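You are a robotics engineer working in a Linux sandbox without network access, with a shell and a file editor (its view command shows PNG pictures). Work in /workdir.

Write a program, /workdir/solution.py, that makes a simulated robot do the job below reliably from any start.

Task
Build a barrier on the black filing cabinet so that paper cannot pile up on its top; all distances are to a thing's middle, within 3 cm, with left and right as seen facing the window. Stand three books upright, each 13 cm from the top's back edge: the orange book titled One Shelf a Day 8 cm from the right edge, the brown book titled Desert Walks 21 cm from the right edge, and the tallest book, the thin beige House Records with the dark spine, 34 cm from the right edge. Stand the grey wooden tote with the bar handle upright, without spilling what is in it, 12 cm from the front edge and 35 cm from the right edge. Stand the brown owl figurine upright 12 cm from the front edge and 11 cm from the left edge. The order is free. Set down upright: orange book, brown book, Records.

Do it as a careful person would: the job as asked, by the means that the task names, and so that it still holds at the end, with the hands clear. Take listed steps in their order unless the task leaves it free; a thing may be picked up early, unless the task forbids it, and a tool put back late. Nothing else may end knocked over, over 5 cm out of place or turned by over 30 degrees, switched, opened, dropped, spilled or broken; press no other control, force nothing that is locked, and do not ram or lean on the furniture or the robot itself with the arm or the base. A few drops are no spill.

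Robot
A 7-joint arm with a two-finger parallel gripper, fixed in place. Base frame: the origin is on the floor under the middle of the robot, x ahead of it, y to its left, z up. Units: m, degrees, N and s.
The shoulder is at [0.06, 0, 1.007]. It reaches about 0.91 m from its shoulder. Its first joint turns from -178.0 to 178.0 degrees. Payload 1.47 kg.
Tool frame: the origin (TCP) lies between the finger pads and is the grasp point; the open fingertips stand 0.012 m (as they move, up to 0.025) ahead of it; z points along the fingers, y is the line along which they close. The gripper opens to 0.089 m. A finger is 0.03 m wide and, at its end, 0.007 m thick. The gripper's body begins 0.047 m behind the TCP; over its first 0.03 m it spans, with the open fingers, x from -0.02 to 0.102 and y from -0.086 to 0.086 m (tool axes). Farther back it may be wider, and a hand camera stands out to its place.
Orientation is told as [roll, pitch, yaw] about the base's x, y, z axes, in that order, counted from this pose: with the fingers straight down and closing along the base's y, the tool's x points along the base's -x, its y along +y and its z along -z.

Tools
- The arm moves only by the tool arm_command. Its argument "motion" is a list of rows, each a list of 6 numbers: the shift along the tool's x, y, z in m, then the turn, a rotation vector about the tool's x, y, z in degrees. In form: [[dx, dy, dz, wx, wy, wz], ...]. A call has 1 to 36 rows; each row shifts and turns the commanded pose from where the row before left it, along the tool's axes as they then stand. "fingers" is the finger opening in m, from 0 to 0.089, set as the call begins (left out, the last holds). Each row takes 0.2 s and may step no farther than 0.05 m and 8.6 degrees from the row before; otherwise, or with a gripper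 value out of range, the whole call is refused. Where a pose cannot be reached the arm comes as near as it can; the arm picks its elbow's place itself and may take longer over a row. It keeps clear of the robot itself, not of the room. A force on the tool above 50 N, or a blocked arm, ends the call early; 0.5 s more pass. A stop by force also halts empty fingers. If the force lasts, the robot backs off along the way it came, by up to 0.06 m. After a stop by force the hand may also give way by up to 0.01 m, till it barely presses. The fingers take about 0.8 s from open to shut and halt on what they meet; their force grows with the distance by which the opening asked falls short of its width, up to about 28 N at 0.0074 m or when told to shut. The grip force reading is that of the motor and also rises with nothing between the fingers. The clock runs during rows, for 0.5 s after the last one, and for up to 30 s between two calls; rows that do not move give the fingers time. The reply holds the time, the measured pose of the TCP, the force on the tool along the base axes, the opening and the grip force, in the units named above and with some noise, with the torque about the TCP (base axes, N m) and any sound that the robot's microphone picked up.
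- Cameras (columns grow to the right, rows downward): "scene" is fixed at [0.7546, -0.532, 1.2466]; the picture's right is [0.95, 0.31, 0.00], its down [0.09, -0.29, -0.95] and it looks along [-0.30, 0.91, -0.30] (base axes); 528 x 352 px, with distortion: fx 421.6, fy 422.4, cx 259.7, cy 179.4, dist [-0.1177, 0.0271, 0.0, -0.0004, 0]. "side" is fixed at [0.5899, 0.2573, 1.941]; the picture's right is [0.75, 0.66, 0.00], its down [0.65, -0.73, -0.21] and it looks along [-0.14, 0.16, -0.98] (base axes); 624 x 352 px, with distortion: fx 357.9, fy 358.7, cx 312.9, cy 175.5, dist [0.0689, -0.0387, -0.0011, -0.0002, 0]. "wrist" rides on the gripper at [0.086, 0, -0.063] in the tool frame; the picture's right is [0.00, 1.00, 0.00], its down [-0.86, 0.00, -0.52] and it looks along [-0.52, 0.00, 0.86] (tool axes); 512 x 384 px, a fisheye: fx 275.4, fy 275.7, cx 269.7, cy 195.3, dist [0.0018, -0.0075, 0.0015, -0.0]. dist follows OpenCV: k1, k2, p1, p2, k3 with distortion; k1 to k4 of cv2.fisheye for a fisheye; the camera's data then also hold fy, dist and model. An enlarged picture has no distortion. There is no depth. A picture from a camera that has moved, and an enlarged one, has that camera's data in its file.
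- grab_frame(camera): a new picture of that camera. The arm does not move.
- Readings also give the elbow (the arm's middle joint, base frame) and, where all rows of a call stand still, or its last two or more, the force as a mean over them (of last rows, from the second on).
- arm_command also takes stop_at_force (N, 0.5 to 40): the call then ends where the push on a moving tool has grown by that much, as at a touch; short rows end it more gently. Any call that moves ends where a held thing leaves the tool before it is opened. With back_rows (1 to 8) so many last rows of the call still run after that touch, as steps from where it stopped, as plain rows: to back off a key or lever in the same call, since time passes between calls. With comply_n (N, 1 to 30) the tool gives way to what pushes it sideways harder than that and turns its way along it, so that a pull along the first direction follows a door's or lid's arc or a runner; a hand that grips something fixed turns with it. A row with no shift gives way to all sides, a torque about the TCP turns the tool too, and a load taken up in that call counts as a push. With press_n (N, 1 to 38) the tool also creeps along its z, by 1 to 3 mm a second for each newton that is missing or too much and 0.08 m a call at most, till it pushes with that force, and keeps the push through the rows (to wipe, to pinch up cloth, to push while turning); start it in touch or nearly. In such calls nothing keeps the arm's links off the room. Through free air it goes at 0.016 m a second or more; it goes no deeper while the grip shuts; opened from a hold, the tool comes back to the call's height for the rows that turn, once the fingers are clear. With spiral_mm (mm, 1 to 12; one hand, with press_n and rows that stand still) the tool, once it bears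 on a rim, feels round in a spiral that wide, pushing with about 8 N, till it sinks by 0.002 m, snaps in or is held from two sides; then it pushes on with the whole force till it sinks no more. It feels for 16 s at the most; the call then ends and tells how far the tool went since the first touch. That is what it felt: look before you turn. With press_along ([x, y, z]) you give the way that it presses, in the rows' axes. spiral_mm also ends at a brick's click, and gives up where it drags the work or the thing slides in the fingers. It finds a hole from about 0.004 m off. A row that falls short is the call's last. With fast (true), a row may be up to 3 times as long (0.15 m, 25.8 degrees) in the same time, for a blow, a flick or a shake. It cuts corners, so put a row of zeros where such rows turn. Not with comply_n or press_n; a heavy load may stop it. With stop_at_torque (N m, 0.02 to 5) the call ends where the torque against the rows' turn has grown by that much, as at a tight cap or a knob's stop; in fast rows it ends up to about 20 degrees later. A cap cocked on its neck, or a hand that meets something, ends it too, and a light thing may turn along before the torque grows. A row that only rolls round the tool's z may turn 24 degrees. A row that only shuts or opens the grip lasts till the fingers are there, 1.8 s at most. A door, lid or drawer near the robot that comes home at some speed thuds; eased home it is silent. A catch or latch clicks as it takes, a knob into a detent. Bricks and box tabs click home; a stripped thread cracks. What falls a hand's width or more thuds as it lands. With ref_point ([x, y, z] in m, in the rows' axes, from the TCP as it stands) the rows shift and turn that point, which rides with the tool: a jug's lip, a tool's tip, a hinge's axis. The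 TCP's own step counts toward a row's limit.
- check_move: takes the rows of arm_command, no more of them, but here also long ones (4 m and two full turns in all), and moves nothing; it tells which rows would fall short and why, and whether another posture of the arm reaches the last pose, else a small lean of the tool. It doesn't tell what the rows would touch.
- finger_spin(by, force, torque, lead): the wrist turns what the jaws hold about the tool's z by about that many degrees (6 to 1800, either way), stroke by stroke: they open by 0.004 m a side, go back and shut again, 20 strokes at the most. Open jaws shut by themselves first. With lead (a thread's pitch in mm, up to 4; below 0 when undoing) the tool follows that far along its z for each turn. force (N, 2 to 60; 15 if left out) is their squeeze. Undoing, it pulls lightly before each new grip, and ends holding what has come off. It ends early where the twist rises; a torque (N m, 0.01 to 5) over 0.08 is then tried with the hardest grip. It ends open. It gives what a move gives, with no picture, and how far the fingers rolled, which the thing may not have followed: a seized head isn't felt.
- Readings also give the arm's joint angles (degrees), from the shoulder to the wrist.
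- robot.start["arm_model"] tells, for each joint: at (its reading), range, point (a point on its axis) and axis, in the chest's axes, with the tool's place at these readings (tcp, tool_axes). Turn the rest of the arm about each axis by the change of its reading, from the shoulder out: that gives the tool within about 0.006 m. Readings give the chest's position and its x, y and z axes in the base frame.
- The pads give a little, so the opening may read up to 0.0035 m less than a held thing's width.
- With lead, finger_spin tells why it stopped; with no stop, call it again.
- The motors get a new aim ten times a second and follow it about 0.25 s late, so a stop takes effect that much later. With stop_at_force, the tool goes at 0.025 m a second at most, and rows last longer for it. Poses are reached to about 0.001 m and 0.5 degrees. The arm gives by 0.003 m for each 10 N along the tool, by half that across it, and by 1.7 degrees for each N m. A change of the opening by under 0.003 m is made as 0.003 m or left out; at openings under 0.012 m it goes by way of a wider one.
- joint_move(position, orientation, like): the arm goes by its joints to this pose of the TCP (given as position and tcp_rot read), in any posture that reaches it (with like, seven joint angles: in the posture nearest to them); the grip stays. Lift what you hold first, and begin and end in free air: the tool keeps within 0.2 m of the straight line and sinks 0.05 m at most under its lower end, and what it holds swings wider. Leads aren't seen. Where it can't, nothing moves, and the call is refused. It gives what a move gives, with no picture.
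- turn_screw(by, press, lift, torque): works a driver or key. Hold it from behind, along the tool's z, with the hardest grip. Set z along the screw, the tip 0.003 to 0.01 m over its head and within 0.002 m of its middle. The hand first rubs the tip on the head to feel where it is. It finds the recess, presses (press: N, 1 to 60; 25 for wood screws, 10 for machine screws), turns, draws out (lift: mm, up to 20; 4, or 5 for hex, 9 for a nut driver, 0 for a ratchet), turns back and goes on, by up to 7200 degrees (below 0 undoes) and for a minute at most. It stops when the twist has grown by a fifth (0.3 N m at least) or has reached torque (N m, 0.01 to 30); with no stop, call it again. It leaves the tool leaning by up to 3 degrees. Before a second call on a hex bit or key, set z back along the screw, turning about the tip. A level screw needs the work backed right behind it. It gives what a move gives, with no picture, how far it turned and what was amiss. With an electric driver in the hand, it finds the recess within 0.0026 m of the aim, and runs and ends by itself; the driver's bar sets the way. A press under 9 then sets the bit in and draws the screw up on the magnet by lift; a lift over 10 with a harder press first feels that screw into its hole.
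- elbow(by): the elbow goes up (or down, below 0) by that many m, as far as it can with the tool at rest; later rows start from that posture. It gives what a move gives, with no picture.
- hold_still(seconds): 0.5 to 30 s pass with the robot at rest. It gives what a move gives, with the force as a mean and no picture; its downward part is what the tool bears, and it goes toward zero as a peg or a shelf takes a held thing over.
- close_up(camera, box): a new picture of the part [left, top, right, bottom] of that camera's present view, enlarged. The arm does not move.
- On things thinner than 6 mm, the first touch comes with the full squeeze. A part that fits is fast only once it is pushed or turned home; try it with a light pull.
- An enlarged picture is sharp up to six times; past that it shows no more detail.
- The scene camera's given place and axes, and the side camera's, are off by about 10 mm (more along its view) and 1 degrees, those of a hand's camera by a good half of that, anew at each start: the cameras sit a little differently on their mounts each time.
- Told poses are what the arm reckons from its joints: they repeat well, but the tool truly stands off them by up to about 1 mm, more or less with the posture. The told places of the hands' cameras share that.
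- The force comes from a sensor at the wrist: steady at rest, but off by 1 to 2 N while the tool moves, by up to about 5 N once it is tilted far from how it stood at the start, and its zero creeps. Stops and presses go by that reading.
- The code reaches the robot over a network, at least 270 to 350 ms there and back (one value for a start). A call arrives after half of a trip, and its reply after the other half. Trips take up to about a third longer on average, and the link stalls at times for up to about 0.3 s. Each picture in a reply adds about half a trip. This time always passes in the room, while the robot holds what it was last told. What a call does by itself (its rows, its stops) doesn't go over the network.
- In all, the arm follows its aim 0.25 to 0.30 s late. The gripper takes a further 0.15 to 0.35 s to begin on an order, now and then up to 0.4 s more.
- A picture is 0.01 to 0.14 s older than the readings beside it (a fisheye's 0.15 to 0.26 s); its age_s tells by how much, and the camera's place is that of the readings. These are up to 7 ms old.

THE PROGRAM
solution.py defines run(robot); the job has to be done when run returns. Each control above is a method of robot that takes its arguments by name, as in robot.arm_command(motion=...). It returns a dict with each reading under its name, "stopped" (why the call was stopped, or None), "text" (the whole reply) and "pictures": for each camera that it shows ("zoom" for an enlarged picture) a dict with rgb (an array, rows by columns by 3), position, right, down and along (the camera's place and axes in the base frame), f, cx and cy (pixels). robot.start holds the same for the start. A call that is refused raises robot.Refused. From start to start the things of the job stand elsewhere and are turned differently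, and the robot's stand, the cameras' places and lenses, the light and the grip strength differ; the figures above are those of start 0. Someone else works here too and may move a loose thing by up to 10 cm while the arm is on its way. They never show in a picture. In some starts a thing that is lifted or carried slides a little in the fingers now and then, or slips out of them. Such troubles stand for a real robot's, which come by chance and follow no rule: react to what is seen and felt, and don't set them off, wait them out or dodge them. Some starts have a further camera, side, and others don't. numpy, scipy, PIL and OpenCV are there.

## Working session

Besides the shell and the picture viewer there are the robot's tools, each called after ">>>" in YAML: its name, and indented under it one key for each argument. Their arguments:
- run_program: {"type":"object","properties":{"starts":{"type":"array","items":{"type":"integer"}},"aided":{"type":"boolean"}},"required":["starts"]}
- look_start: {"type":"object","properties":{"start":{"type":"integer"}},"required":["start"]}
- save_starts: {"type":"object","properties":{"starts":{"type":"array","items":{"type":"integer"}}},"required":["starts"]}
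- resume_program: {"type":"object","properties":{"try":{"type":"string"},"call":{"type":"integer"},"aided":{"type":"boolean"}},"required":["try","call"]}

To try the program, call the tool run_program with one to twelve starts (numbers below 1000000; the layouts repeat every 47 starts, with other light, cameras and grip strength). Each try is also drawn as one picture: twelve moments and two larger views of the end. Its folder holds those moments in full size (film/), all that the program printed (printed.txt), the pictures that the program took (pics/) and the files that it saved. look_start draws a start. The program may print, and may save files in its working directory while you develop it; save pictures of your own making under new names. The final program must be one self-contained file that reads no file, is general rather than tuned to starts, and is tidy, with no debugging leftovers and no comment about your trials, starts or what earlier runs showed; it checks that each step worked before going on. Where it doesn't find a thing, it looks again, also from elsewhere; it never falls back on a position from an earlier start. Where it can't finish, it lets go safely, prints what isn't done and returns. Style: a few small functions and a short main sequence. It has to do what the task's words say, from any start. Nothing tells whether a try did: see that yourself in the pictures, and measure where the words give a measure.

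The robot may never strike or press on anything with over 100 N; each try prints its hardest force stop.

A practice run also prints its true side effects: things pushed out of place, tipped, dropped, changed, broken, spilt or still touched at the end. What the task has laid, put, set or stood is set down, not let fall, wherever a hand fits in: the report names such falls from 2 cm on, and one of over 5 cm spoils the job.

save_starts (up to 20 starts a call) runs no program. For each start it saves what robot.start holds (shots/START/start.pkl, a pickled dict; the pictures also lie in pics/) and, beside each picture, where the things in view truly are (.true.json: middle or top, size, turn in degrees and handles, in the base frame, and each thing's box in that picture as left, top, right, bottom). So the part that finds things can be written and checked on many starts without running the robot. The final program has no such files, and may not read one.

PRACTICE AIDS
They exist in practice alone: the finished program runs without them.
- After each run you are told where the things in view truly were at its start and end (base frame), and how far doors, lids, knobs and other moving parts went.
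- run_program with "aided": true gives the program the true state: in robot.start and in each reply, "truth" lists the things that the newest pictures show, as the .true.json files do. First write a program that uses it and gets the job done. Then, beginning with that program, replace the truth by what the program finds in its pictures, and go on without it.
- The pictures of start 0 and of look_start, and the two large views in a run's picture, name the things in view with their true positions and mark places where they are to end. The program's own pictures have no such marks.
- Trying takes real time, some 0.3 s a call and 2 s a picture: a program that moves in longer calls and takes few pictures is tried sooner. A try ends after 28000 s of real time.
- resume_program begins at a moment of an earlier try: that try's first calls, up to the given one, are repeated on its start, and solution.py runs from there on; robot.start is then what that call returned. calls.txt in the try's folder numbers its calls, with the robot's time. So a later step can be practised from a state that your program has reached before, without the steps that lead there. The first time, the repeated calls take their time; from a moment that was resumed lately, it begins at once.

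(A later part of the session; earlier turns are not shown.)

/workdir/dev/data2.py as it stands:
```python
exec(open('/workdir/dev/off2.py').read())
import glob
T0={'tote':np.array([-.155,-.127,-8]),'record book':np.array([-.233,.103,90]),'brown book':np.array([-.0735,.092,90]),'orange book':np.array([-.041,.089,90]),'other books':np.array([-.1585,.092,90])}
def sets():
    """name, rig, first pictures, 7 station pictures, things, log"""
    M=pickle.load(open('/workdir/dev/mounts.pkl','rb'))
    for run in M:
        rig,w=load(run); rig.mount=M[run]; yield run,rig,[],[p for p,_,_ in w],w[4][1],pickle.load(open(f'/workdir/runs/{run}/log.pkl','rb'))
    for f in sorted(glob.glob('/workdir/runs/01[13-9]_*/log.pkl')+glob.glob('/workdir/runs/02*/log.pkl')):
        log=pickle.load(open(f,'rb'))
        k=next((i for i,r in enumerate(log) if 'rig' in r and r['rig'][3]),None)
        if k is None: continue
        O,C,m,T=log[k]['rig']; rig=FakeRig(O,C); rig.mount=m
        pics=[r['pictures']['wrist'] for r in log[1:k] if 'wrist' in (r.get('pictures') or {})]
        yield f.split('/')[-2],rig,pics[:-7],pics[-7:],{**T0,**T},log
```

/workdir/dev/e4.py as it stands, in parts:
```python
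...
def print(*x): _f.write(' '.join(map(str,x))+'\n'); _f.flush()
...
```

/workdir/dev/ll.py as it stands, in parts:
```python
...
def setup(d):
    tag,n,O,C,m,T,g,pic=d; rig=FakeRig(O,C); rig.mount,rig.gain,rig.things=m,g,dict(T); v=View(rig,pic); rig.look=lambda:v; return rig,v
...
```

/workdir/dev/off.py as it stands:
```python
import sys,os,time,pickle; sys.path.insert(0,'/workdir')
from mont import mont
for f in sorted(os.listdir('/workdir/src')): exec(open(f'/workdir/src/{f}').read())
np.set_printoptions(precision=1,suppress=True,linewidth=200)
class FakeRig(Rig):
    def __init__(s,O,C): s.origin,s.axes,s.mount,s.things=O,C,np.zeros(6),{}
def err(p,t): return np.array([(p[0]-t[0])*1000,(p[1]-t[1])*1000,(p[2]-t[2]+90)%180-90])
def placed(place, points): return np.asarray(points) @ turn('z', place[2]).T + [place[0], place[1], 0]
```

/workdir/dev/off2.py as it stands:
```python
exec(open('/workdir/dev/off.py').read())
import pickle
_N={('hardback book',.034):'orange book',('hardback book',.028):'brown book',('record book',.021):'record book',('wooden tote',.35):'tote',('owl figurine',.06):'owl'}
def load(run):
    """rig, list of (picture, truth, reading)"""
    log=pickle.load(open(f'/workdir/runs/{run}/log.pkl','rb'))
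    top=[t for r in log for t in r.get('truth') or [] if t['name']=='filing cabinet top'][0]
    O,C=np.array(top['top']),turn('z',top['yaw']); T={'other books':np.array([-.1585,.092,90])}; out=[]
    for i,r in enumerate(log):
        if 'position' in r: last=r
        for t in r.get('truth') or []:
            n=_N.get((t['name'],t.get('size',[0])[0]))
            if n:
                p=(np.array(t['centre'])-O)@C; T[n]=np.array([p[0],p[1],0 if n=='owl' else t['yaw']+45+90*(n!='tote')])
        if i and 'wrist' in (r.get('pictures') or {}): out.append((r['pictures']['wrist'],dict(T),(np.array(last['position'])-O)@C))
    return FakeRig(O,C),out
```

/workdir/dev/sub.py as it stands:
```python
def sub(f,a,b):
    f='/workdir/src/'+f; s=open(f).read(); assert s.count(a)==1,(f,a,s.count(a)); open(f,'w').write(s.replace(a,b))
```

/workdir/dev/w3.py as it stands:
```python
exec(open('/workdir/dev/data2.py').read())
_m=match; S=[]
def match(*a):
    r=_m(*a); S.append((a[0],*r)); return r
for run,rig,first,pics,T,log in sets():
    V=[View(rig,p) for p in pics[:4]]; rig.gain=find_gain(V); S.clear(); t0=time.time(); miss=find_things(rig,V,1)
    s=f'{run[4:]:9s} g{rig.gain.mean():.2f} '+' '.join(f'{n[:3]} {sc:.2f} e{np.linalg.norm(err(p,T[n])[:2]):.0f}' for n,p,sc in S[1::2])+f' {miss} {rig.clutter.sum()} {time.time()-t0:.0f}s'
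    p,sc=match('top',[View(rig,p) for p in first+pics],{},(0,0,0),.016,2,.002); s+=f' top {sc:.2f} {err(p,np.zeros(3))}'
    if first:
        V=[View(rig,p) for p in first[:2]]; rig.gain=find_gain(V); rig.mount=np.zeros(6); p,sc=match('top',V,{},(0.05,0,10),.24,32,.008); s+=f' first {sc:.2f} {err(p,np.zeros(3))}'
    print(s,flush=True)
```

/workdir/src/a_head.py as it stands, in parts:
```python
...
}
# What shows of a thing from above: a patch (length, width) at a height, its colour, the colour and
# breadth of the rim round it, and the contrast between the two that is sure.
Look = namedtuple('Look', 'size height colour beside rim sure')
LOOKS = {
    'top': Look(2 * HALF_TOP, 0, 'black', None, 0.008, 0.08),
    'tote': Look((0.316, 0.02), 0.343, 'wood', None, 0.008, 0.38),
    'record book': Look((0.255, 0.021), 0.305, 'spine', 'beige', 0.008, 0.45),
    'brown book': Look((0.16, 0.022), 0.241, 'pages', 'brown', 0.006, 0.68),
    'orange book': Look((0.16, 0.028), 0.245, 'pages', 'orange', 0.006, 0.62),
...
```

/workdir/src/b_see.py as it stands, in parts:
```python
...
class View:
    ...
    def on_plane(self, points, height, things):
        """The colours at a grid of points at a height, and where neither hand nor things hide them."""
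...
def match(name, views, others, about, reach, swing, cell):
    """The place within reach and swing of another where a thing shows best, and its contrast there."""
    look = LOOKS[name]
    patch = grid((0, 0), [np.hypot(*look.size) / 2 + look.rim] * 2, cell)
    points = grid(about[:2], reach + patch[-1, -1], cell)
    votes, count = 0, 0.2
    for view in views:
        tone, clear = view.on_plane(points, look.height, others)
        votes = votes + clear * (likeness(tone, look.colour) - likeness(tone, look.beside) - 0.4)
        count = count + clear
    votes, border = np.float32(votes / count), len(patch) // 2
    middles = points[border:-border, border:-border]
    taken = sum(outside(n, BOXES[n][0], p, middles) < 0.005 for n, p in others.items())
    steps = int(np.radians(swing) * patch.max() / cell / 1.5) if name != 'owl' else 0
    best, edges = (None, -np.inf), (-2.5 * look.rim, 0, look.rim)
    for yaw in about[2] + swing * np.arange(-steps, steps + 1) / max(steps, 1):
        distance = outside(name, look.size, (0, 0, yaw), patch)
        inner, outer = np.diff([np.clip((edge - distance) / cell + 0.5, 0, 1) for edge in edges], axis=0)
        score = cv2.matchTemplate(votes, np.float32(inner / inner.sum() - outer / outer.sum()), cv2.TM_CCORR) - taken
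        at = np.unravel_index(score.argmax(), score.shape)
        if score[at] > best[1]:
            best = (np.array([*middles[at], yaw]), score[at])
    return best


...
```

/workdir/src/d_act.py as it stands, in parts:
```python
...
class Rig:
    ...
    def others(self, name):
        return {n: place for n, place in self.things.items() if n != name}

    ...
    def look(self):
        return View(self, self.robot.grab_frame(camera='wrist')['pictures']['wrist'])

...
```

View /workdir/v/o.png

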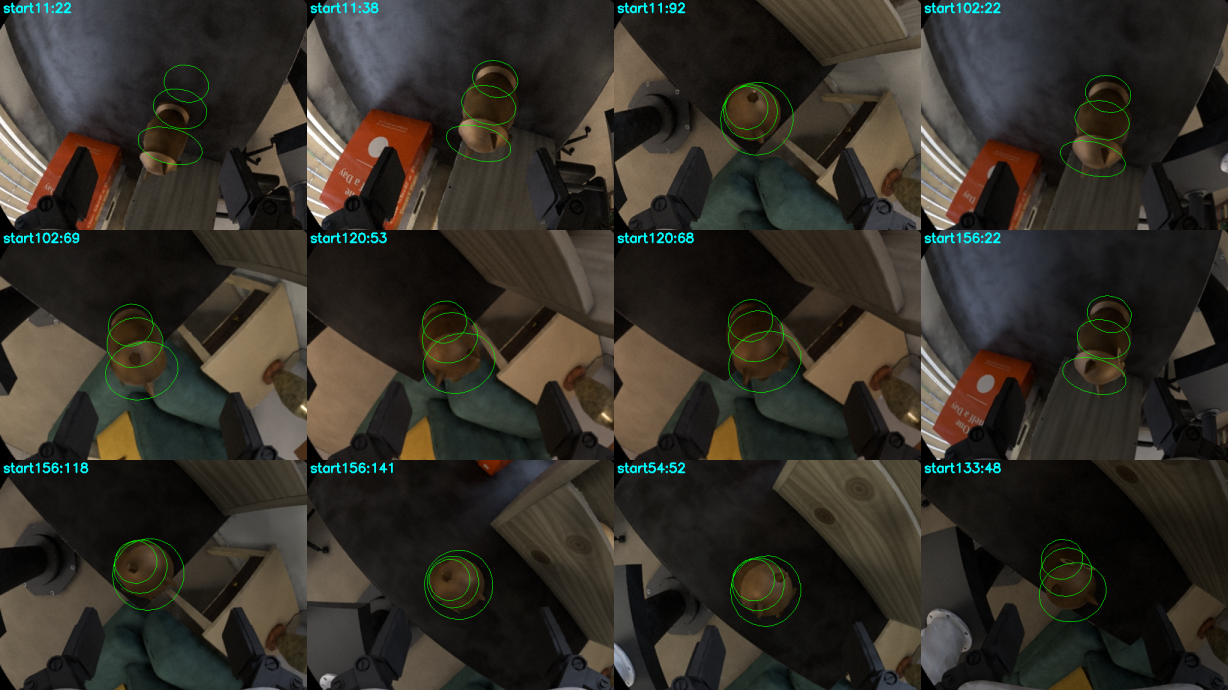

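```bash
cd /workdir && python3 - <<'EOF'
exec(open('dev/sub.py').read())
sub('a_head.py',"a patch (length, width) at a height, its colour","a patch (length, width) at some heights, its colour")
sub('a_head.py',"'size height colour","'size heights colour")
import re
s=open('src/a_head.py').read()
s,n=re.subn(r"(Look\((?:2 \* HALF_TOP|\([^)]*\))), ([\d.]+), '",r"\1, [\2], '",s); print(n); open('src/a_head.py','w').write(s)
sub('b_see.py','''    for view in views:
        tone, clear = view.on_plane(points, look.height, others)''','''    for view, height in product(views, look.heights):
        tone, clear = view.on_plane(points, height, others)''')
EOF
cat > dev/ll2.py <<'EOF'
__name__='x'
exec(open('/workdir/dev/ll.py').read())
np.set_printoptions(precision=2)
def ev(name,N=99):
    R=[];F=[]
    for d in [d for d in D if d[1]==name][::int(sys.argv[2])]:
        rig,v=setup(d); p=rig.things[name]; o=rig.others(name)
        def test(q): return match(name,[v],o,q,.01,2,.002)[1],match(name,[v],o,q,.06,16,.002)[1]
        if d[0]=='start11:22': print('moved',test(p)); continue
        R.append(test(p))
        F.append([[test(p+[r*np.cos(a),r*np.sin(a),0]) for a in np.radians(np.arange(0,360,90 if name!='owl' else 45))] for r in (.025,.045,.08)])
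    R=np.array(R);F=np.array(F)
    print(name,LOOKS[name].heights,'true here',np.percentile(R[:,0],[0,10,50]),'ratio',np.percentile(R[:,0]/R[:,1],[0,10]))
    for ratio in (.8,.9):
        ok=F[...,0]>np.maximum(ratio*F[...,1],.4*LOOKS[name].sure); print('  false accept',ratio,*ok.mean(0),flush=True)
if sys.argv[1]=='owl':
    b=LOOKS['owl']
    for h in ([.08],[.03,.08],[.015,.05,.08]): LOOKS['owl']=b._replace(heights=h); ev('owl')
else:
    for n in ('orange book','brown book','record book','tote'): ev(n)
EOF
export OMP_NUM_THREADS=1 OPENBLAS_NUM_THREADS=1
python3 dev/ll2.py rest 5 > v/r.txt 2>&1 & python3 dev/ll2.py owl 1; wait; cat v/r.txt
```

```text
7
moved (np.float64(0.2245108187198639), np.float64(0.23198211193084717))
owl [0.08] true here [0.26 0.29 0.47] ratio [0.86 0.91]
  false accept 0.8 [0.05 0.   0.   0.   0.3  0.3  0.   0.14] [0. 0. 0. 0. 0. 0. 0. 0.] [0.   0.   0.   0.   0.   0.   0.35 0.  ]
  false accept 0.9 [0.03 0.   0.   0.   0.3  0.22 0.   0.05] [0. 0. 0. 0. 0. 0. 0. 0.] [0.   0.   0.   0.   0.   0.   0.16 0.  ]
moved (np.float64(0.1558012068271637), np.float64(0.17589394748210907))
owl [0.03, 0.08] true here [0.16 0.19 0.31] ratio [0.87 0.95]
  false accept 0.8 [0.32 0.   0.   0.11 0.24 0.32 0.16 0.32] [0. 0. 0. 0. 0. 0. 0. 0.] [0.   0.   0.   0.   0.16 0.   0.03 0.  ]
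  false accept 0.9 [0.19 0.   0.   0.   0.16 0.14 0.05 0.08] [0. 0. 0. 0. 0. 0. 0. 0.] [0.   0.   0.   0.   0.14 0.   0.   0.  ]
moved (np.float64(0.12433218210935593), np.float64(0.17386651039123535))
owl [0.015, 0.05, 0.08] true here [0.14 0.16 0.29] ratio [0.77 0.92]
  false accept 0.8 [0.32 0.03 0.   0.35 0.32 0.41 0.24 0.51] [0.   0.   0.   0.   0.22 0.   0.   0.11] [0.   0.   0.   0.   0.24 0.   0.   0.  ]
  false accept 0.9 [0.27 0.   0.   0.08 0.14 0.03 0.11 0.11] [0. 0. 0. 0. 0. 0. 0. 0.] [0.   0.   0.   0.   0.22 0.   0.   0.  ]
orange book [0.245] true here [0.76 0.76 0.79] ratio [1. 1.]
  false accept 0.8 [0. 1. 0. 1.] [0. 0. 0. 0.] [0. 0. 0. 0.]
  false accept 0.9 [0. 0. 0. 0.] [0. 0. 0. 0.] [0. 0. 0. 0.]
brown book [0.241] true here [0.81 0.82 0.85] ratio [1. 1.]
  false accept 0.8 [0. 1. 0. 1.] [0. 0. 0. 0.] [0. 0. 0. 0.]
  false accept 0.9 [0. 0. 0. 0.] [0. 0. 0. 0.] [0. 0. 0. 0.]
record book [0.305] true here [0.46 0.5  0.61] ratio [0.98 0.98]
  false accept 0.8 [0. 1. 0. 1.] [0.  0.6 0.  0. ] [0.  0.6 0.  0. ]
  false accept 0.9 [0.  1.  0.  0.2] [0.  0.6 0.  0. ] [0. 0. 0. 0.]
tote [0.343] true here [0.33 0.36 0.41] ratio [0.98 0.98]
  false accept 0.8 [1. 0. 1. 0.] [0.85 0.   1.   0.  ] [0.3 0.1 0.9 0. ]
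  false accept 0.9 [0.7 0.  1.  0. ] [0.3  0.   0.85 0.  ] [0.05 0.1  0.3  0.  ]
```

```bash
cd /workdir && cat build.sh && cat src/a_head.py src/b_see.py
```

```text
#!/bin/bash
cd /workdir; cat src/*.py > solution.py
for f in "$@"; do cat dev/$f.py >> solution.py; done
python3 -c "import ast;ast.parse(open('solution.py').read())"; wc -l solution.py
"""Build the barrier on the filing cabinet.

Places are (u, v, yaw) in the frame of the cabinet's top: u to the right, v toward the window,
z up from the top. Things are found with the hand's camera and carried just clear of the top,
round each other, so that whatever slips in the fingers lands upright.
"""
from collections import namedtuple
from itertools import combinations, product

import cv2
import numpy as np
from scipy import ndimage, optimize
from scipy.spatial.transform import Rotation

TOP_HEIGHT = 0.78
RIGHT, BACK = HALF_TOP = np.array([0.395, 0.255])

# A step brings a thing to within slack of a target, turned from it by swing at most. Where the way
# is barred, its clearing steps park other things.
Step = namedtuple('Step', 'name target slack swing clearing')
TOTE_TO_LEFT = Step('tote', (-0.1, -0.135, 0), 0.04, 10, [])
OWL_ASIDE = Step('owl', (RIGHT - 0.06, 0.05 - BACK, 0), 0.02, 90, [TOTE_TO_LEFT])
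TOTE_TO_BACK = Step('tote', (0.2, 0.02, 0), 0.025, 6, [OWL_ASIDE])
TOTE_TO_FRONT = Step('tote', (0.21, 0.09 - BACK, 0), 0.02, 6, [])
JOB = [
    Step('owl', (0.11 - RIGHT, 0.12 - BACK, 0), 0.012, 90, [TOTE_TO_BACK, OWL_ASIDE]),
    Step('orange book', (RIGHT - 0.08, BACK - 0.13, 90), 0.012, 30, [TOTE_TO_FRONT]),
    Step('brown book', (RIGHT - 0.21, BACK - 0.13, 90), 0.012, 30, [TOTE_TO_FRONT]),
    Step('record book', (RIGHT - 0.34, BACK - 0.13, 90), 0.012, 30, [TOTE_TO_FRONT]),
    Step('tote', (RIGHT - 0.35, 0.12 - BACK, 0), 0.012, 30, []),
]

# Colours as (log brightness, log red/green, log green/blue), each with its tolerance, for pictures
# whose brightest tenth is WHITE.
WHITE = np.float32([206, 200, 191])
COLOURS = {
    'black': ((3.60, 0.00, -0.06), (0.45, 0.15, 0.13)),
    'pages': ((5.40, 0.03, 0.05), (0.30, 0.15, 0.15)),
    'orange': ((4.30, 1.15, 0.60), (0.70, 0.35, 0.45)),
    'brown': ((4.35, 0.50, 0.55), (0.70, 0.17, 0.28)),
    'spine': ((4.47, -0.01, -0.10), (0.28, 0.10, 0.09)),
    'beige': ((4.60, 0.16, 0.25), (0.45, 0.10, 0.12)),
    'wood': ((5.00, 0.05, 0.09), (0.27, 0.10, 0.10)),
    'owl': ((4.20, 0.32, 0.50), (0.65, 0.13, 0.22)),
}
# What shows of a thing from above: a patch (length, width) at some heights, its colour, the colour and
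# breadth of the rim round it, and the contrast between the two that is sure.
Look = namedtuple('Look', 'size heights colour beside rim sure')
LOOKS = {
    'top': Look(2 * HALF_TOP, [0], 'black', None, 0.008, 0.08),
    'tote': Look((0.316, 0.02), [0.343], 'wood', None, 0.008, 0.38),
    'record book': Look((0.255, 0.021), [0.305], 'spine', 'beige', 0.008, 0.45),
    'brown book': Look((0.16, 0.022), [0.241], 'pages', 'brown', 0.006, 0.68),
    'orange book': Look((0.16, 0.028), [0.245], 'pages', 'orange', 0.006, 0.62),
    'other books': Look((0.16, 0.05), [0.243], 'pages', None, 0.008, 0.45),
    'owl': Look((0.052, 0.052), [0.08], 'owl', None, 0.012, 0.3),
}
# The room that a thing takes, as boxes (length, width, height).
BOXES = {
    'tote': [(0.35, 0.155, 0.18), (0.35, 0.115, 0.27), (0.35, 0.07, 0.35)],
    'record book': [(0.255, 0.021, 0.305)],
    'brown book': [(0.165, 0.028, 0.244)],
    'orange book': [(0.165, 0.034, 0.248)],
    'other books': [(0.165, 0.054, 0.246)],
    'owl': [(0.06, 0.06, 0.102)],
}
# How a thing is held: the height of the grasp, the fingers' opening round it, the width that they
# then read, its weight, how high it is carried, and the ways (yaw, tilt) that the hand may stand to it.
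WIDE, FINGER_ROOM = 0.089, 0.02
Grip = namedtuple('Grip', 'height opening width weight lift ways')
ON_BOOK = [(0, tilt) for tilt in (10, 20, 28, 36)]
GRIPS = {
    'tote': Grip(0.335, WIDE, 0.022, 13.3, 0.019, list(product((0, 180), (0, 15, 28)))),
    'record book': Grip(0.286, 0.06, 0.021, 8.3, 0.014, ON_BOOK),
    'brown book': Grip(0.226, 0.06, 0.028, 6.2, 0.014, ON_BOOK),
    'orange book': Grip(0.230, 0.06, 0.034, 7.5, 0.014, ON_BOOK),
    'owl': Grip(0.058, WIDE, 0.060, 3.0, 0.014, list(product(range(0, 181, 45), (-20, 0, 20)))),
}
# The hand as balls (x, y, z, radius) in the tool's frame.
HAND = [(0, y, -0.062, 0.015) for y in (-0.07, -0.035, 0, 0.035, 0.07)] + [
    (0.045, 0, -0.065, 0.018), (0.085, 0, -0.068, 0.02), (-0.03, 0, -0.11, 0.035),
    (0, 0, -0.1, 0.045), (0, 0, -0.15, 0.045), (0, 0, -0.2, 0.045), (0, 0, -0.247, 0.05)]
FREE_HEIGHT = 0.47
# Where the hand stands to look at the top: (u, v, z, yaw, tilt).
STATIONS = [(-0.26, -0.12, 0.52, 130, 31), (-0.09, -0.12, 0.55, 60, 31),
            (0.06, -0.12, 0.55, 120, 31), (0.22, -0.13, 0.52, 50, 31)]
MORE_STATIONS = [(0.2, -0.06, 0.49, 90, 40), (0.05, -0.08, 0.5, 90, 5), (-0.05, -0.2, 0.5, 90, 55)]


class Unfinished(Exception):
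    """The job can't go on."""


def turn(axis, degrees):
    return Rotation.from_euler(axis, degrees, degrees=True).as_matrix()


def unit(vectors):
    return vectors / np.linalg.norm(vectors, axis=-1, keepdims=True)


def heading(vector):
    return np.degrees(np.arctan2(vector[1], vector[0]))


def askew(yaw, step):
    return (yaw - step.target[2] + 90) % 180 - 90


def tool_axes(yaw, tilt=0):
    """Fingers down, with the camera's side toward yaw, and leaning that way by tilt."""
    return turn('z', yaw) @ np.diag([1.0, -1, -1]) @ turn('y', tilt)


def grid(centre, half, cell):
    u, v = (c + cell * np.arange(-round(h / cell), round(h / cell) + 1) for c, h in zip(centre, half))
    return np.dstack(np.meshgrid(u, v))


def outside(name, size, place, points):
    """How far points lie outside a thing's outline; below 0 inside."""
    local = (points - place[:2]) @ turn('z', place[2])[:2, :2]
    if name == 'owl':
        return np.linalg.norm(local, axis=-1) - size[0] / 2
    return (abs(local) - np.divide(size[:2], 2)).max(-1)


FLOOR_PLAN = grid((0, 0), HALF_TOP + 0.1, 0.005)


# ---------------------------------------------------------------- seeing

class View:
    """A picture of the hand's camera, taken with the fingers wide open."""

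    def __init__(self, rig, picture):
        self.rig, self.picture, self.rgb = rig, picture, np.float32(picture['rgb'])
        row, column = np.indices(self.rgb.shape[:2])
        down, aside = row - picture['cy'], abs(column - picture['cx'])
        hand = (down > 33) & (aside > 85) & (aside < 135 + 0.75 * down) | (down > 165)
        self.clear = ~hand & (np.hypot(down, aside) < 280)

    def tone(self):
        r, g, b = np.log(self.rgb * self.rig.gain + 8).transpose(2, 0, 1)
        return np.dstack([(r + g + b) / 3, r - g, g - b, self.clear])

    def camera(self, mount):
        """Place and axes of the camera in the top's frame, corrected for how it sits on its mount."""
        axes = self.rig.axes.T @ np.array([self.picture[k] for k in ('right', 'down', 'along')]).T
        position = (self.picture['position'] - self.rig.origin) @ self.rig.axes
        return position + axes @ mount[:3], axes @ Rotation.from_rotvec(mount[3:]).as_matrix()

    def stretch(self, angle):
        return np.polyval([*self.picture['dist'][::-1], 1], angle ** 2)

    def pixels(self, points):
        position, axes = self.camera(self.rig.mount)
        ray, lens = (points - position) @ axes, self.picture
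        across = np.hypot(ray[..., :1], ray[..., 1:2]) + 1e-9
        angle = np.arctan2(across, ray[..., 2:])
        bent = ray[..., :2] / across * angle * self.stretch(angle)
        return bent * [lens['f'], lens['fy']] + [lens['cx'], lens['cy']]

    def features(self):
        """The rays to the picture's marked spots, in the camera's axes, and their descriptors."""
        grey, lens = np.uint8(np.clip(82 * (self.tone()[..., 0] - 2.5), 0, 255)), self.picture
        mask = cv2.erode(np.uint8(self.clear), np.ones((9, 9)))
        spots, descriptors = cv2.SIFT_create(contrastThreshold=0.02).detectAndCompute(grey, mask)
        bent = (cv2.KeyPoint_convert(spots) - [lens['cx'], lens['cy']]) / [lens['f'], lens['fy']]
        angle = np.linalg.norm(bent, axis=1, keepdims=True)
        angle = angle / self.stretch(angle)
        return np.c_[unit(bent) * np.sin(angle), np.cos(angle)], descriptors

    def on_plane(self, points, height, things):
        """The colours at a grid of points at a height, and where neither hand nor things hide them."""
        pixels = self.pixels(np.dstack([points, np.full(points.shape[:2], height)])).astype(np.float32)
        tone = cv2.remap(self.tone(), pixels, None, cv2.INTER_LINEAR)
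        clear, eye = np.uint8(tone[..., 3] > 0.99), self.camera(self.rig.mount)[0]
        for name, place in things.items():
            for length, width, top in BOXES[name]:
                if top > height + 0.02:
                    foot = cv2.boxPoints((tuple(place[:2]), (length, width), place[2]))
                    shadow = eye[:2] + (foot - eye[:2]) * (eye[2] - height) / max(eye[2] - top, 0.01)
                    corners = (np.r_[foot, shadow] - points[0, 0]) / (points[1, 1] - points[0, 0])
                    cv2.fillConvexPoly(clear, cv2.convexHull(corners.round().astype(np.int32)), 0)
        return tone[..., :3], clear


def find_gain(views):
    """The factors for red, green and blue that undo the camera's exposure and colour cast."""
    pixels = np.concatenate([view.rgb[view.clear] for view in views])
    brightness = pixels.sum(1)
    return WHITE / pixels[brightness >= np.percentile(brightness, 90)].mean(0)


def find_mount(views):
    """The camera's shift and turn on its mount with which rays to the same spot meet best."""
    pairs, usual = [], np.array([0.008, 0.008, 0.015, 0.015, 0.015, 0.015])
    for (one, rays, marks), (two, rays2, marks2) in combinations([(v, *v.features()) for v in views], 2):
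        same = [a for a, b in cv2.BFMatcher().knnMatch(marks, marks2, k=2) if a.distance < 0.7 * b.distance]
        pairs.append((one, two, rays[[m.queryIdx for m in same]], rays2[[m.trainIdx for m in same]]))

    def misfit(guess, tolerance):
        gaps = []
        for one, two, rays, rays2 in pairs:
            (place, axes), (place2, axes2) = one.camera(guess * usual), two.camera(guess * usual)
            normal, normal2 = (np.cross(place2 - place, r) for r in (rays @ axes.T, rays2 @ axes2.T))
            gaps.extend((normal * (rays2 @ axes2.T)).sum(1) / np.sqrt((normal ** 2 + normal2 ** 2).sum(1)))
        return np.r_[np.divide(gaps, np.hypot(gaps, tolerance)), guess]

    guess = np.zeros(6)
    for tolerance in (0.015, 0.006, 0.003):
        guess = optimize.least_squares(misfit, guess, args=[tolerance]).x
    return guess * usual


def likeness(tone, colour):
    if colour is None:
        return 0
    mean, tolerance = np.float32(COLOURS[colour])
    return np.exp(-0.5 * (((tone - mean) / tolerance) ** 2).sum(-1))


def match(name, views, others, about, reach, swing, cell):
    """The place within reach and swing of another where a thing shows best, and its contrast there."""
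    look = LOOKS[name]
    patch = grid((0, 0), [np.hypot(*look.size) / 2 + look.rim] * 2, cell)
    points = grid(about[:2], reach + patch[-1, -1], cell)
    votes, count = 0, 0.2
    for view, height in product(views, look.heights):
        tone, clear = view.on_plane(points, height, others)
        votes = votes + clear * (likeness(tone, look.colour) - likeness(tone, look.beside) - 0.4)
        count = count + clear
    votes, border = np.float32(votes / count), len(patch) // 2
    middles = points[border:-border, border:-border]
    taken = sum(outside(n, BOXES[n][0], p, middles) < 0.005 for n, p in others.items())
    steps = int(np.radians(swing) * patch.max() / cell / 1.5) if name != 'owl' else 0
    best, edges = (None, -np.inf), (-2.5 * look.rim, 0, look.rim)
    for yaw in about[2] + swing * np.arange(-steps, steps + 1) / max(steps, 1):
        distance = outside(name, look.size, (0, 0, yaw), patch)
        inner, outer = np.diff([np.clip((edge - distance) / cell + 0.5, 0, 1) for edge in edges], axis=0)
        score = cv2.matchTemplate(votes, np.float32(inner / inner.sum() - outer / outer.sum()), cv2.TM_CCORR) - taken
        at = np.unravel_index(score.argmax(), score.shape)
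        if score[at] > best[1]:
            best = (np.array([*middles[at], yaw]), score[at])
    return best


def find_things(rig, views, share):
    """Note the places of the things that show with a share of their sure contrast; name the rest."""
    things = {n: p for n, p in rig.things.items() if n not in GRIPS}
    for name in [n for n in BOXES if n not in things]:
        place, _ = match(name, views, things, (0, 0, 45), HALF_TOP, 90, 0.003)
        place, contrast = match(name, views, things, place, 0.008, 3, 0.001)
        if contrast > share * LOOKS[name].sure:
            things[name] = place
    seen = [view.on_plane(FLOOR_PLAN, 0, things) for view in views]
    darkest = np.min([np.where(clear, tone[..., 0], np.inf) for tone, clear in seen], axis=0)
    pale = np.isfinite(darkest) & (darkest > 4.7) & (abs(FLOOR_PLAN) < HALF_TOP - 0.01).all(-1)
    rig.things, rig.clutter = things, ndimage.binary_opening(pale, np.ones((4, 4)))
    return [name for name in BOXES if name not in things]


def survey(rig):
    """Find the things anew; look from more places where one doesn't show well."""
    views = rig.look_from(STATIONS)
    if find_things(rig, views, 1):
        missing = find_things(rig, views + rig.look_from(MORE_STATIONS), 0.7)
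        if missing:
            raise Unfinished('not seen standing on the cabinet: ' + ', '.join(missing))


def find_top(rig):
    """Look round from where the scene camera points till the top shows; the views taken."""
    scene, foot = rig.robot.start['pictures']['scene'], rig.shoulder() * [1, 1, 0]
    eye, along = scene['position'] - rig.origin, np.array(scene['along'])
    ahead, views = heading(eye + along * (0.1 - eye[2]) / along[2] - foot), []
    about = foot + turn('z', ahead) @ [0.55, 0, ahead - 90]
    for aside in (12, 35):
        yaws = (ahead - aside, ahead + aside)
        views += rig.look_from([(*foot + turn('z', yaw) @ [0.38, 0, 0.58], yaw, 36) for yaw in yaws])
        place, contrast = match('top', views, {}, about, aside / 50, 20 + aside, 0.008)
        if contrast > LOOKS['top'].sure:
            rig.take_frame(place)
            return views
    raise Unfinished('the cabinet was not found')


def get_bearings(rig):
    """Find the top, how the camera sits on the hand, and the things."""
    rig.rise(FREE_HEIGHT - rig.pose()[0][2], 0.03, fingers=WIDE)
    views = find_top(rig) + rig.look_from(STATIONS + MORE_STATIONS)
    rig.mount = find_mount(views)
    for reach, swing, cell in ((0.3, 12, 0.008), (0.016, 2, 0.002)):
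        rig.take_frame(match('top', views, {}, (0, 0, 0), reach, swing, cell)[0])
    if find_things(rig, views, 1):
        survey(rig)


def still_there(rig, name):
    """Whether a close look shows the thing where it was found, and nowhere near that much better."""
    views, place = [rig.look()], rig.things[name]
    here = match(name, views, rig.others(name), place, 0.01, 2, 0.002)[1]
    near = match(name, views, rig.others(name), place, 0.06, 16, 0.002)[1]
    return here > max(0.8 * near, 0.4 * LOOKS[name].sure)
```

```bash
cd /workdir && cat src/c_plan.py src/d_act.py
```

```text
# ---------------------------------------------------------------- planning

def room_map(things, clutter):
    """A function that tells how far points are from the things, the clutter and the wall."""
    cell, corner = 0.005, np.array([*FLOOR_PLAN[0, 0], 0])
    height = np.where(FLOOR_PLAN[..., 1] > BACK + 0.03, 1, 0.04 * clutter)
    for name, place in things.items():
        for box in BOXES[name]:
            height = np.maximum(height, box[2] * (outside(name, box, place, FLOOR_PLAN) < 0))
    free = height.T[..., None] <= np.arange(0, 0.45, cell)
    distance = (ndimage.distance_transform_edt(free) - 0.5) * cell
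    return lambda points: ndimage.map_coordinates(
        distance, np.moveaxis((points - corner) / cell, -1, 0), order=1, mode='nearest')


def arm_room(room, shoulder, tcp, axes):
    """The least margin that hand, wrist and forearm keep to the things and to the limits of reach."""
    finger = axes[:, 2]
    side = unit(np.cross(finger, (tcp - 0.247 * finger - shoulder) * [1, 1, 0]))
    wrist = tcp - 0.247 * finger + 0.076 * np.cross(finger, side)
    reach = np.linalg.norm(wrist - shoulder, axis=-1)
    back = unit(shoulder + [0, 0, 0.2] - wrist)
    balls = [(tcp + axes @ centre, radius) for *centre, radius in HAND]
    balls += [(wrist + a * back + b * side, 0.05) for a in (0, 0.07, 0.14) for b in (0, 0.06)]
    return np.min([0.642 - reach, reach - 0.2] + [room(centre) - radius for centre, radius in balls], axis=0)


def body_room(room, name, spots, yaws):
    """The margin that a carried thing keeps to the others and to the top's edge, by spot and yaw."""
    size = np.array(BOXES[name][0][:2])
    outline = grid((0, 0), size / 2 + 0.005, 0.002).reshape(-1, 2)
    outline = outline[abs(outside(name, size, np.zeros(3), outline)) <= 0.001]
    outline = outline[np.unique((outline / 0.015).round(), axis=0, return_index=True)[1]]
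    feet = np.dstack([spots, np.full(spots.shape[:2], GRIPS[name].lift)])[:, :, None]
    margin = np.dstack([room(feet + outline @ turn('z', yaw).T[:2]).min(-1) for yaw in yaws])
    return np.minimum(margin, (HALF_TOP - abs(spots)).min(-1, keepdims=True) - 0.015)


def approach(shoulder, grasp, axes):
    """The poses from which the hand comes down to a grasp: high above it, and just short of it."""
    near = grasp - 0.09 * axes[:, 2]
    out = (near - shoulder) * [1, 1, 0]
    leaning = Rotation.from_rotvec(np.radians(15) * np.cross(unit(out), [0, 0, 1])).as_matrix() @ axes
    high = shoulder + out * min(1, 0.42 / np.linalg.norm(out))
    return (np.r_[high[:2], FREE_HEIGHT], leaning), (near, leaning)


def can_reach(room, shoulder, grasp, axes):
    (high, leaning), (near, _) = approach(shoulder, grasp, axes)
    return min(arm_room(room, shoulder, np.linspace(high, near, 12), leaning).min(),
               arm_room(room, shoulder, grasp[None], axes).min()) > 0.003


def lattice(place, step):
    """The spots and yaws that a thing may pass on its way, and the index of its place among them."""
    cell, span, off = (0.01, 0.01, 5), np.r_[HALF_TOP - 0.03, 30], np.r_[place[:2], askew(place[2], step)]
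    low = np.minimum(np.round((-span - off) / cell), 0).astype(int)
    high = np.maximum(np.round((span - off) / cell), 0).astype(int)
    u, v, yaws = (at + size * np.arange(first, last + 1) for at, size, first, last in zip(place, cell, low, high))
    spots = np.dstack(np.meshgrid(u, v, indexing='ij'))
    return (spots, np.zeros(1), (*-low[:2], 0)) if step.name == 'owl' else (spots, yaws, tuple(-low))


def cheapest_way(cost, start, end_cost):
    """The cells from start to the best end on a lattice, and what that way costs."""
    steps = np.linalg.norm(np.indices((3, 3, 3)) - 1, axis=0)
    total, before = np.full(cost.shape, np.inf), None
    total[start] = 0
    while not np.array_equal(total, before):
        before = total
        total = np.minimum(total, cost + ndimage.grey_erosion(total, structure=-steps, mode='nearest'))
    way = [np.unravel_index((total + end_cost).argmin(), cost.shape)]
    price, total = (total + end_cost).min(), np.pad(total, 1, constant_values=np.inf)
    while price < np.inf and way[-1] != start:
        around = total[tuple(slice(i, i + 3) for i in way[-1])] + np.where(steps > 0, steps, np.inf)
        way.append(tuple(np.add(way[-1], np.unravel_index(around.argmin(), (3, 3, 3))) - 1))
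    return way[::-1], price


def plan(rig, step):
    """The hand's poses that carry a thing round the others to its target, or None."""
    place, grip, shoulder = rig.things[step.name], GRIPS[step.name], rig.shoulder()
    room = room_map(rig.others(step.name), rig.clutter)
    spots, yaws, start = lattice(place, step)
    tcps = np.dstack([spots, np.full(spots.shape[:2], grip.height)])
    body = body_room(room, step.name, spots, yaws)
    needed = np.clip(0.25 * np.linalg.norm(spots - place[:2], axis=-1), 0.002, 0.009)[..., None]
    miss, turned = np.linalg.norm(spots - step.target[:2], axis=-1)[..., None] / step.slack, abs(askew(yaws, step))
    end_cost = np.where((miss < 1) & (turned < step.swing), 50 * miss + turned, np.inf)
    best, best_price = None, np.inf
    for yaw, tilt in grip.ways:
        axes = [tool_axes(y + yaw, tilt) for y in yaws]
        if can_reach(room, shoulder, tcps[start[:2]], axes[start[2]]):
            margin = np.minimum(body, np.dstack([arm_room(room, shoulder, tcps, a) for a in axes]))
            cost = np.where(margin > needed, (0.03 / np.maximum(margin, needed)) ** 2, np.inf)
            way, price = cheapest_way(cost, start, end_cost + 3 * cost)
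            poses = [(tcps[i, j], axes[k]) for i, j, k in way]
            if price < best_price and can_reach(room, shoulder, *poses[-1]):
                best, best_price = poses, price
    return best


# ---------------------------------------------------------------- moving

class Rig:
    """The robot, read and moved in the top's frame, and what it last saw on the top."""

    def __init__(self, robot):
        self.robot, self.reading = robot, robot.start
        self.origin, self.axes = np.array([0, 0, TOP_HEIGHT]), np.eye(3)
        self.mount, self.gain = np.zeros(6), np.ones(3, np.float32)
        self.things, self.clutter = {}, None

    def take_frame(self, place):
        self.origin, self.axes = self.origin + self.axes @ [*place[:2], 0], self.axes @ turn('z', place[2])

    def others(self, name):
        return {n: place for n, place in self.things.items() if n != name}

    def shoulder(self):
        start = self.robot.start
        return (np.add(start['chest position'], start['arm_model']['point'][1]) - self.origin) @ self.axes

    def pose(self):
        axes = turn('xyz', self.reading['tcp_rot']) @ tool_axes(180)
        return (self.reading['position'] - self.origin) @ self.axes, self.axes.T @ axes

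    def load(self):
        return -self.reading['force'][2]

    def fingers(self, opening):
        self.reading = self.robot.arm_command(motion=[[0] * 6], fingers=opening)

    def move(self, poses, step=0.03, **options):
        """Go straight from pose to pose; False if something stopped the hand."""
        (position, axes), rows = self.pose(), []
        for goal, goal_axes in poses:
            swing = Rotation.from_matrix(axes.T @ goal_axes).as_rotvec()
            n = int(max(np.linalg.norm(goal - position) / step, np.degrees(np.linalg.norm(swing)) / 6)) + 1
            for i in range(n):
                shift = (goal - position) @ axes @ Rotation.from_rotvec(swing * i / n).as_matrix()
                rows.append((np.r_[shift, np.degrees(swing)] / n).tolist())
            position, axes = goal, goal_axes
        for first in range(0, len(rows), 36):
            self.reading = self.robot.arm_command(motion=rows[first:first + 36], **options)
            if self.reading['stopped']:
                return False
        return True

    def rise(self, by, step=0.004, **options):
        position, axes = self.pose()
        return self.move([(position + [0, 0, by], axes)], step, **options)

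    def fly(self, position, axes):
        """Go through the free air above the things, ending with the elbow up."""
        target, turned = self.origin + self.axes @ position, self.axes @ axes
        out = heading(self.axes @ (position - self.shoulder()))
        twist = (out - heading(turned[:, 1]) - 270) % 360 - 180
        orientation = Rotation.from_matrix(turned @ tool_axes(180).T).as_euler('xyz', degrees=True)
        try:
            self.reading = self.robot.joint_move(
                position=target.tolist(), orientation=orientation.tolist(), like=[out, -20, 0, 90, 0, 90, twist])
        except self.robot.Refused:
            self.move([(position, axes)])

    def look(self):
        return View(self, self.robot.grab_frame(camera='wrist')['pictures']['wrist'])

    def look_from(self, stations):
        views = []
        for *position, yaw, tilt in stations:
            self.fly(np.array(position), tool_axes(yaw, tilt))
            views.append(self.look())
        self.gain = find_gain(views)
        return views


def reach_round(rig, name, grasp, axes):
    """Bring the open fingers round a thing; a book too near its neighbour is first tipped aside."""
    grip, (_, thickness, height) = GRIPS[name], BOXES[name][-1]
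    aside = np.zeros(3)
    if grip.ways is ON_BOOK:
        for sign in (-1, 1):
            face = (grasp + sign * thickness / 2 * axes[:, 1])[:2]
            gap = min(outside(n, box, place, face) for n, place in rig.others(name).items()
                      for box in BOXES[n] if box[2] > grip.height - 0.035)
            aside -= sign * max(0, (grip.opening - thickness) / 2 + FINGER_ROOM - gap) * axes[:, 1]
        rig.fingers(grip.opening)
    if not aside.any():
        return rig.move([(grasp, axes)], 0.005, stop_at_force=8)
    rig.move([(np.r_[grasp[:2], height + 0.032], axes)], 0.01)
    rig.move([(np.r_[grasp[:2], height + 0.008], axes)], 0.002, stop_at_force=2)
    for further in (0, 0.004, 0.008):
        goal = grasp + aside + further * unit(aside)
        rig.rise(0.0015)
        rig.move([(np.r_[goal[:2], rig.pose()[0][2]], axes)], 0.003)
        if rig.move([(goal, axes)], 0.005, stop_at_force=8):
            return True
    return False


def carry(rig, name, poses):
    """Grip, carry along the poses for as long as the thing hangs free, and set it down."""
    grip, tare = GRIPS[name], rig.load()

    def borne():
        return (rig.load() - tare) / grip.weight

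    rig.fingers(0)
    if abs(rig.reading['opening'] - grip.width) > 0.006:
        return
    try:
        rig.rise(grip.lift)
        ahead = [(tcp + [0, 0, grip.lift], axes) for tcp, axes in poses]
        ahead = ahead[np.argmin([np.linalg.norm(tcp - rig.pose()[0]) for tcp, _ in ahead[:-1]]) + 1:]
        while ahead and borne() > 0.7 and rig.move(ahead[:12], stop_at_force=min(4, 0.75 * grip.weight)):
            ahead = ahead[12:]
        if borne() <= 0.7:
            rig.rise(grip.lift)  # a thing that has slid down onto the top hangs straight again
    finally:
        if borne() > 0.3:
            rig.rise(grip.height - rig.pose()[0][2], 0.002, stop_at_force=0.5 * grip.weight)
        for _ in range(10):
            if borne() > 0.3 and rig.pose()[0][2] > grip.height - 0.005:
                rig.rise(-0.002)


def withdraw(rig, opening):
    rig.fingers(opening)
    high, near = approach(rig.shoulder(), *rig.pose())
    rig.move([near], 0.015)
    rig.move([high], fingers=WIDE)
```

```bash
cd /workdir && cat src/e_main.py; ls; ls dev; cat dev/meas.py
```

```text
# ---------------------------------------------------------------- the job

def way_left(rig, step):
    return np.linalg.norm(rig.things[step.name][:2] - step.target[:2]) if step.name in rig.things else np.inf


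def is_done(rig, step):
    return way_left(rig, step) < step.slack + 0.005 and abs(askew(rig.things[step.name][2], step)) < step.swing + 3


def shift(rig, name, poses):
    """Go down to a thing and, if it still stands there, carry it along the poses."""
    high, near = approach(rig.shoulder(), *poses[0])
    rig.fly(*high)
    if not (rig.move([near]) and still_there(rig, name)):
        rig.move([high])
        return
    try:
        if reach_round(rig, name, *poses[0]):
            carry(rig, name, poses)
    finally:
        withdraw(rig, GRIPS[name].opening)


def do(rig, step):
    """Work at a step till the thing is seen at its target or comes no nearer; whether it is there."""
    in_vain = 0
    while in_vain < 6 and not is_done(rig, step):
        before, poses = way_left(rig, step), plan(rig, step)
        if poses:
            shift(rig, step.name, poses)
            survey(rig)
        elif not any(do(rig, other) for other in step.clearing if not is_done(rig, other)):
            break
        in_vain += way_left(rig, step) > before - 0.02
    return is_done(rig, step)


def run(robot):
    rig = Rig(robot)
    try:
        get_bearings(rig)
        for step in JOB + JOB:
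            do(rig, step)
    except (Unfinished, robot.Refused) as trouble:
        print('Stopped:', trouble)
    left = [step.name for step in JOB if not is_done(rig, step)]
    print('Not in place: ' + ', '.join(left) if left else 'The barrier stands.')
build.sh
dev
lg.sh
mont.py
pics
runs
shots
solution.py
src
start0
summ.py
v
aid.py
base.py
c1.py
c10.py
c11.py
c12.py
c2.py
c3.py
c4.py
c5.py
c6.py
c7.py
c8.py
c9.py
col.py
col2.py
data.py
data2.py
e1.py
e2.py
e3.py
e4.py
gather.py
hint.py
hook.py
kin.py
ll.pkl
ll.py
ll2.py
m13.pkl
meas.py
mounts.pkl
off.py
off2.py
orth.py
ov1.py
probe.py
scan.py
sub.py
sv.py
t1.py
t2.py
t3.py
tote.pkl
tp.py
w1.py
w2.py
w3.py
w4.py
w5.py
w6.py
import numpy as np,sys
G=[(.315,.125),(.185,.125),(.055,.125),(.045,-.135),(-.285,-.135)]
for line in sys.stdin:
    s,*x=line.split(); x=np.array(x,float).reshape(-1,2); c=np.sqrt(.5)
    p=(x[1:]-x[0])@np.array([[c,c],[-c,c]])
    print(s,' '.join(f'{n} {np.round((a-g)*1000).astype(int)}' for n,a,g in zip(('ora','bro','rec','tote','owl'),p,G)),'max',round(np.linalg.norm(p-G,axis=1).max()*1000))
```

```bash
cd /workdir && cat dev/sub.py dev/ll2.py && grep -n "height" dev/w3.py dev/hook.py dev/tp.py | head
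```

```text
def sub(f,a,b):
    f='/workdir/src/'+f; s=open(f).read(); assert s.count(a)==1,(f,a,s.count(a)); open(f,'w').write(s.replace(a,b))
__name__='x'
exec(open('/workdir/dev/ll.py').read())
np.set_printoptions(precision=2)
def ev(name,N=99):
    R=[];F=[]
    for d in [d for d in D if d[1]==name][::int(sys.argv[2])]:
        rig,v=setup(d); p=rig.things[name]; o=rig.others(name)
        def test(q): return match(name,[v],o,q,.01,2,.002)[1],match(name,[v],o,q,.06,16,.002)[1]
        if d[0]=='start11:22': print('moved',test(p)); continue
        R.append(test(p))
        F.append([[test(p+[r*np.cos(a),r*np.sin(a),0]) for a in np.radians(np.arange(0,360,90 if name!='owl' else 45))] for r in (.025,.045,.08)])
    R=np.array(R);F=np.array(F)
    print(name,LOOKS[name].heights,'true here',np.percentile(R[:,0],[0,10,50]),'ratio',np.percentile(R[:,0]/R[:,1],[0,10]))
    for ratio in (.8,.9):
        ok=F[...,0]>np.maximum(ratio*F[...,1],.4*LOOKS[name].sure); print('  false accept',ratio,*ok.mean(0),flush=True)
if sys.argv[1]=='owl':
    b=LOOKS['owl']
    for h in ([.08],[.03,.08],[.015,.05,.08]): LOOKS['owl']=b._replace(heights=h); ev('owl')
else:
    for n in ('orange book','brown book','record book','tote'): ev(n)
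```

```bash
cd /workdir && python3 - <<'E'
import sys; sys.path.insert(0,'dev')
from sub import sub
import re
s=open('src/a_head.py').read()
s=s.replace("'size heights colour","'size height colour").replace("at some heights, its colour","at a height, its colour")
s=re.sub(r"(Look\(.*?), \[([0-9.]+)\], '",r"\1, \2, '",s)
open('src/a_head.py','w').write(s)
sub('b_see.py',"""    for view, height in product(views, look.heights):
        tone, clear = view.on_plane(points, height, others)""","""    for view in views:
        tone, clear = view.on_plane(points, look.height, others)""")
sub('b_see.py',"0.4 * LOOKS[name].sure)","0.6 * LOOKS[name].sure)")
E
sed -n 44,58p src/a_head.py; ./build.sh; awk 'length>120' solution.py; python3 -m pyflakes solution.py 2>&1 | head; python3 -c "
import solution; print('ok')"; tail -20 solution.py
```

```text
    'owl': ((4.20, 0.32, 0.50), (0.65, 0.13, 0.22)),
}
# What shows of a thing from above: a patch (length, width) at a height, its colour, the colour and
# breadth of the rim round it, and the contrast between the two that is sure.
Look = namedtuple('Look', 'size height colour beside rim sure')
LOOKS = {
    'top': Look(2 * HALF_TOP, 0, 'black', None, 0.008, 0.08),
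    'tote': Look((0.316, 0.02), 0.343, 'wood', None, 0.008, 0.38),
    'record book': Look((0.255, 0.021), 0.305, 'spine', 'beige', 0.008, 0.45),
    'brown book': Look((0.16, 0.022), 0.241, 'pages', 'brown', 0.006, 0.68),
    'orange book': Look((0.16, 0.028), 0.245, 'pages', 'orange', 0.006, 0.62),
    'other books': Look((0.16, 0.05), 0.243, 'pages', None, 0.008, 0.45),
    'owl': Look((0.052, 0.052), 0.08, 'owl', None, 0.012, 0.3),
}
# The room that a thing takes, as boxes (length, width, height).
589 solution.py
python3.13: No module named pyflakes
ok
        before, poses = way_left(rig, step), plan(rig, step)
        if poses:
            shift(rig, step.name, poses)
            survey(rig)
        elif not any(do(rig, other) for other in step.clearing if not is_done(rig, other)):
            break
        in_vain += way_left(rig, step) > before - 0.02
    return is_done(rig, step)


def run(robot):
    rig = Rig(robot)
    try:
        get_bearings(rig)
        for step in JOB + JOB:
            do(rig, step)
    except (Unfinished, robot.Refused) as trouble:
        print('Stopped:', trouble)
    left = [step.name for step in JOB if not is_done(rig, step)]
    print('Not in place: ' + ', '.join(left) if left else 'The barrier stands.')
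```

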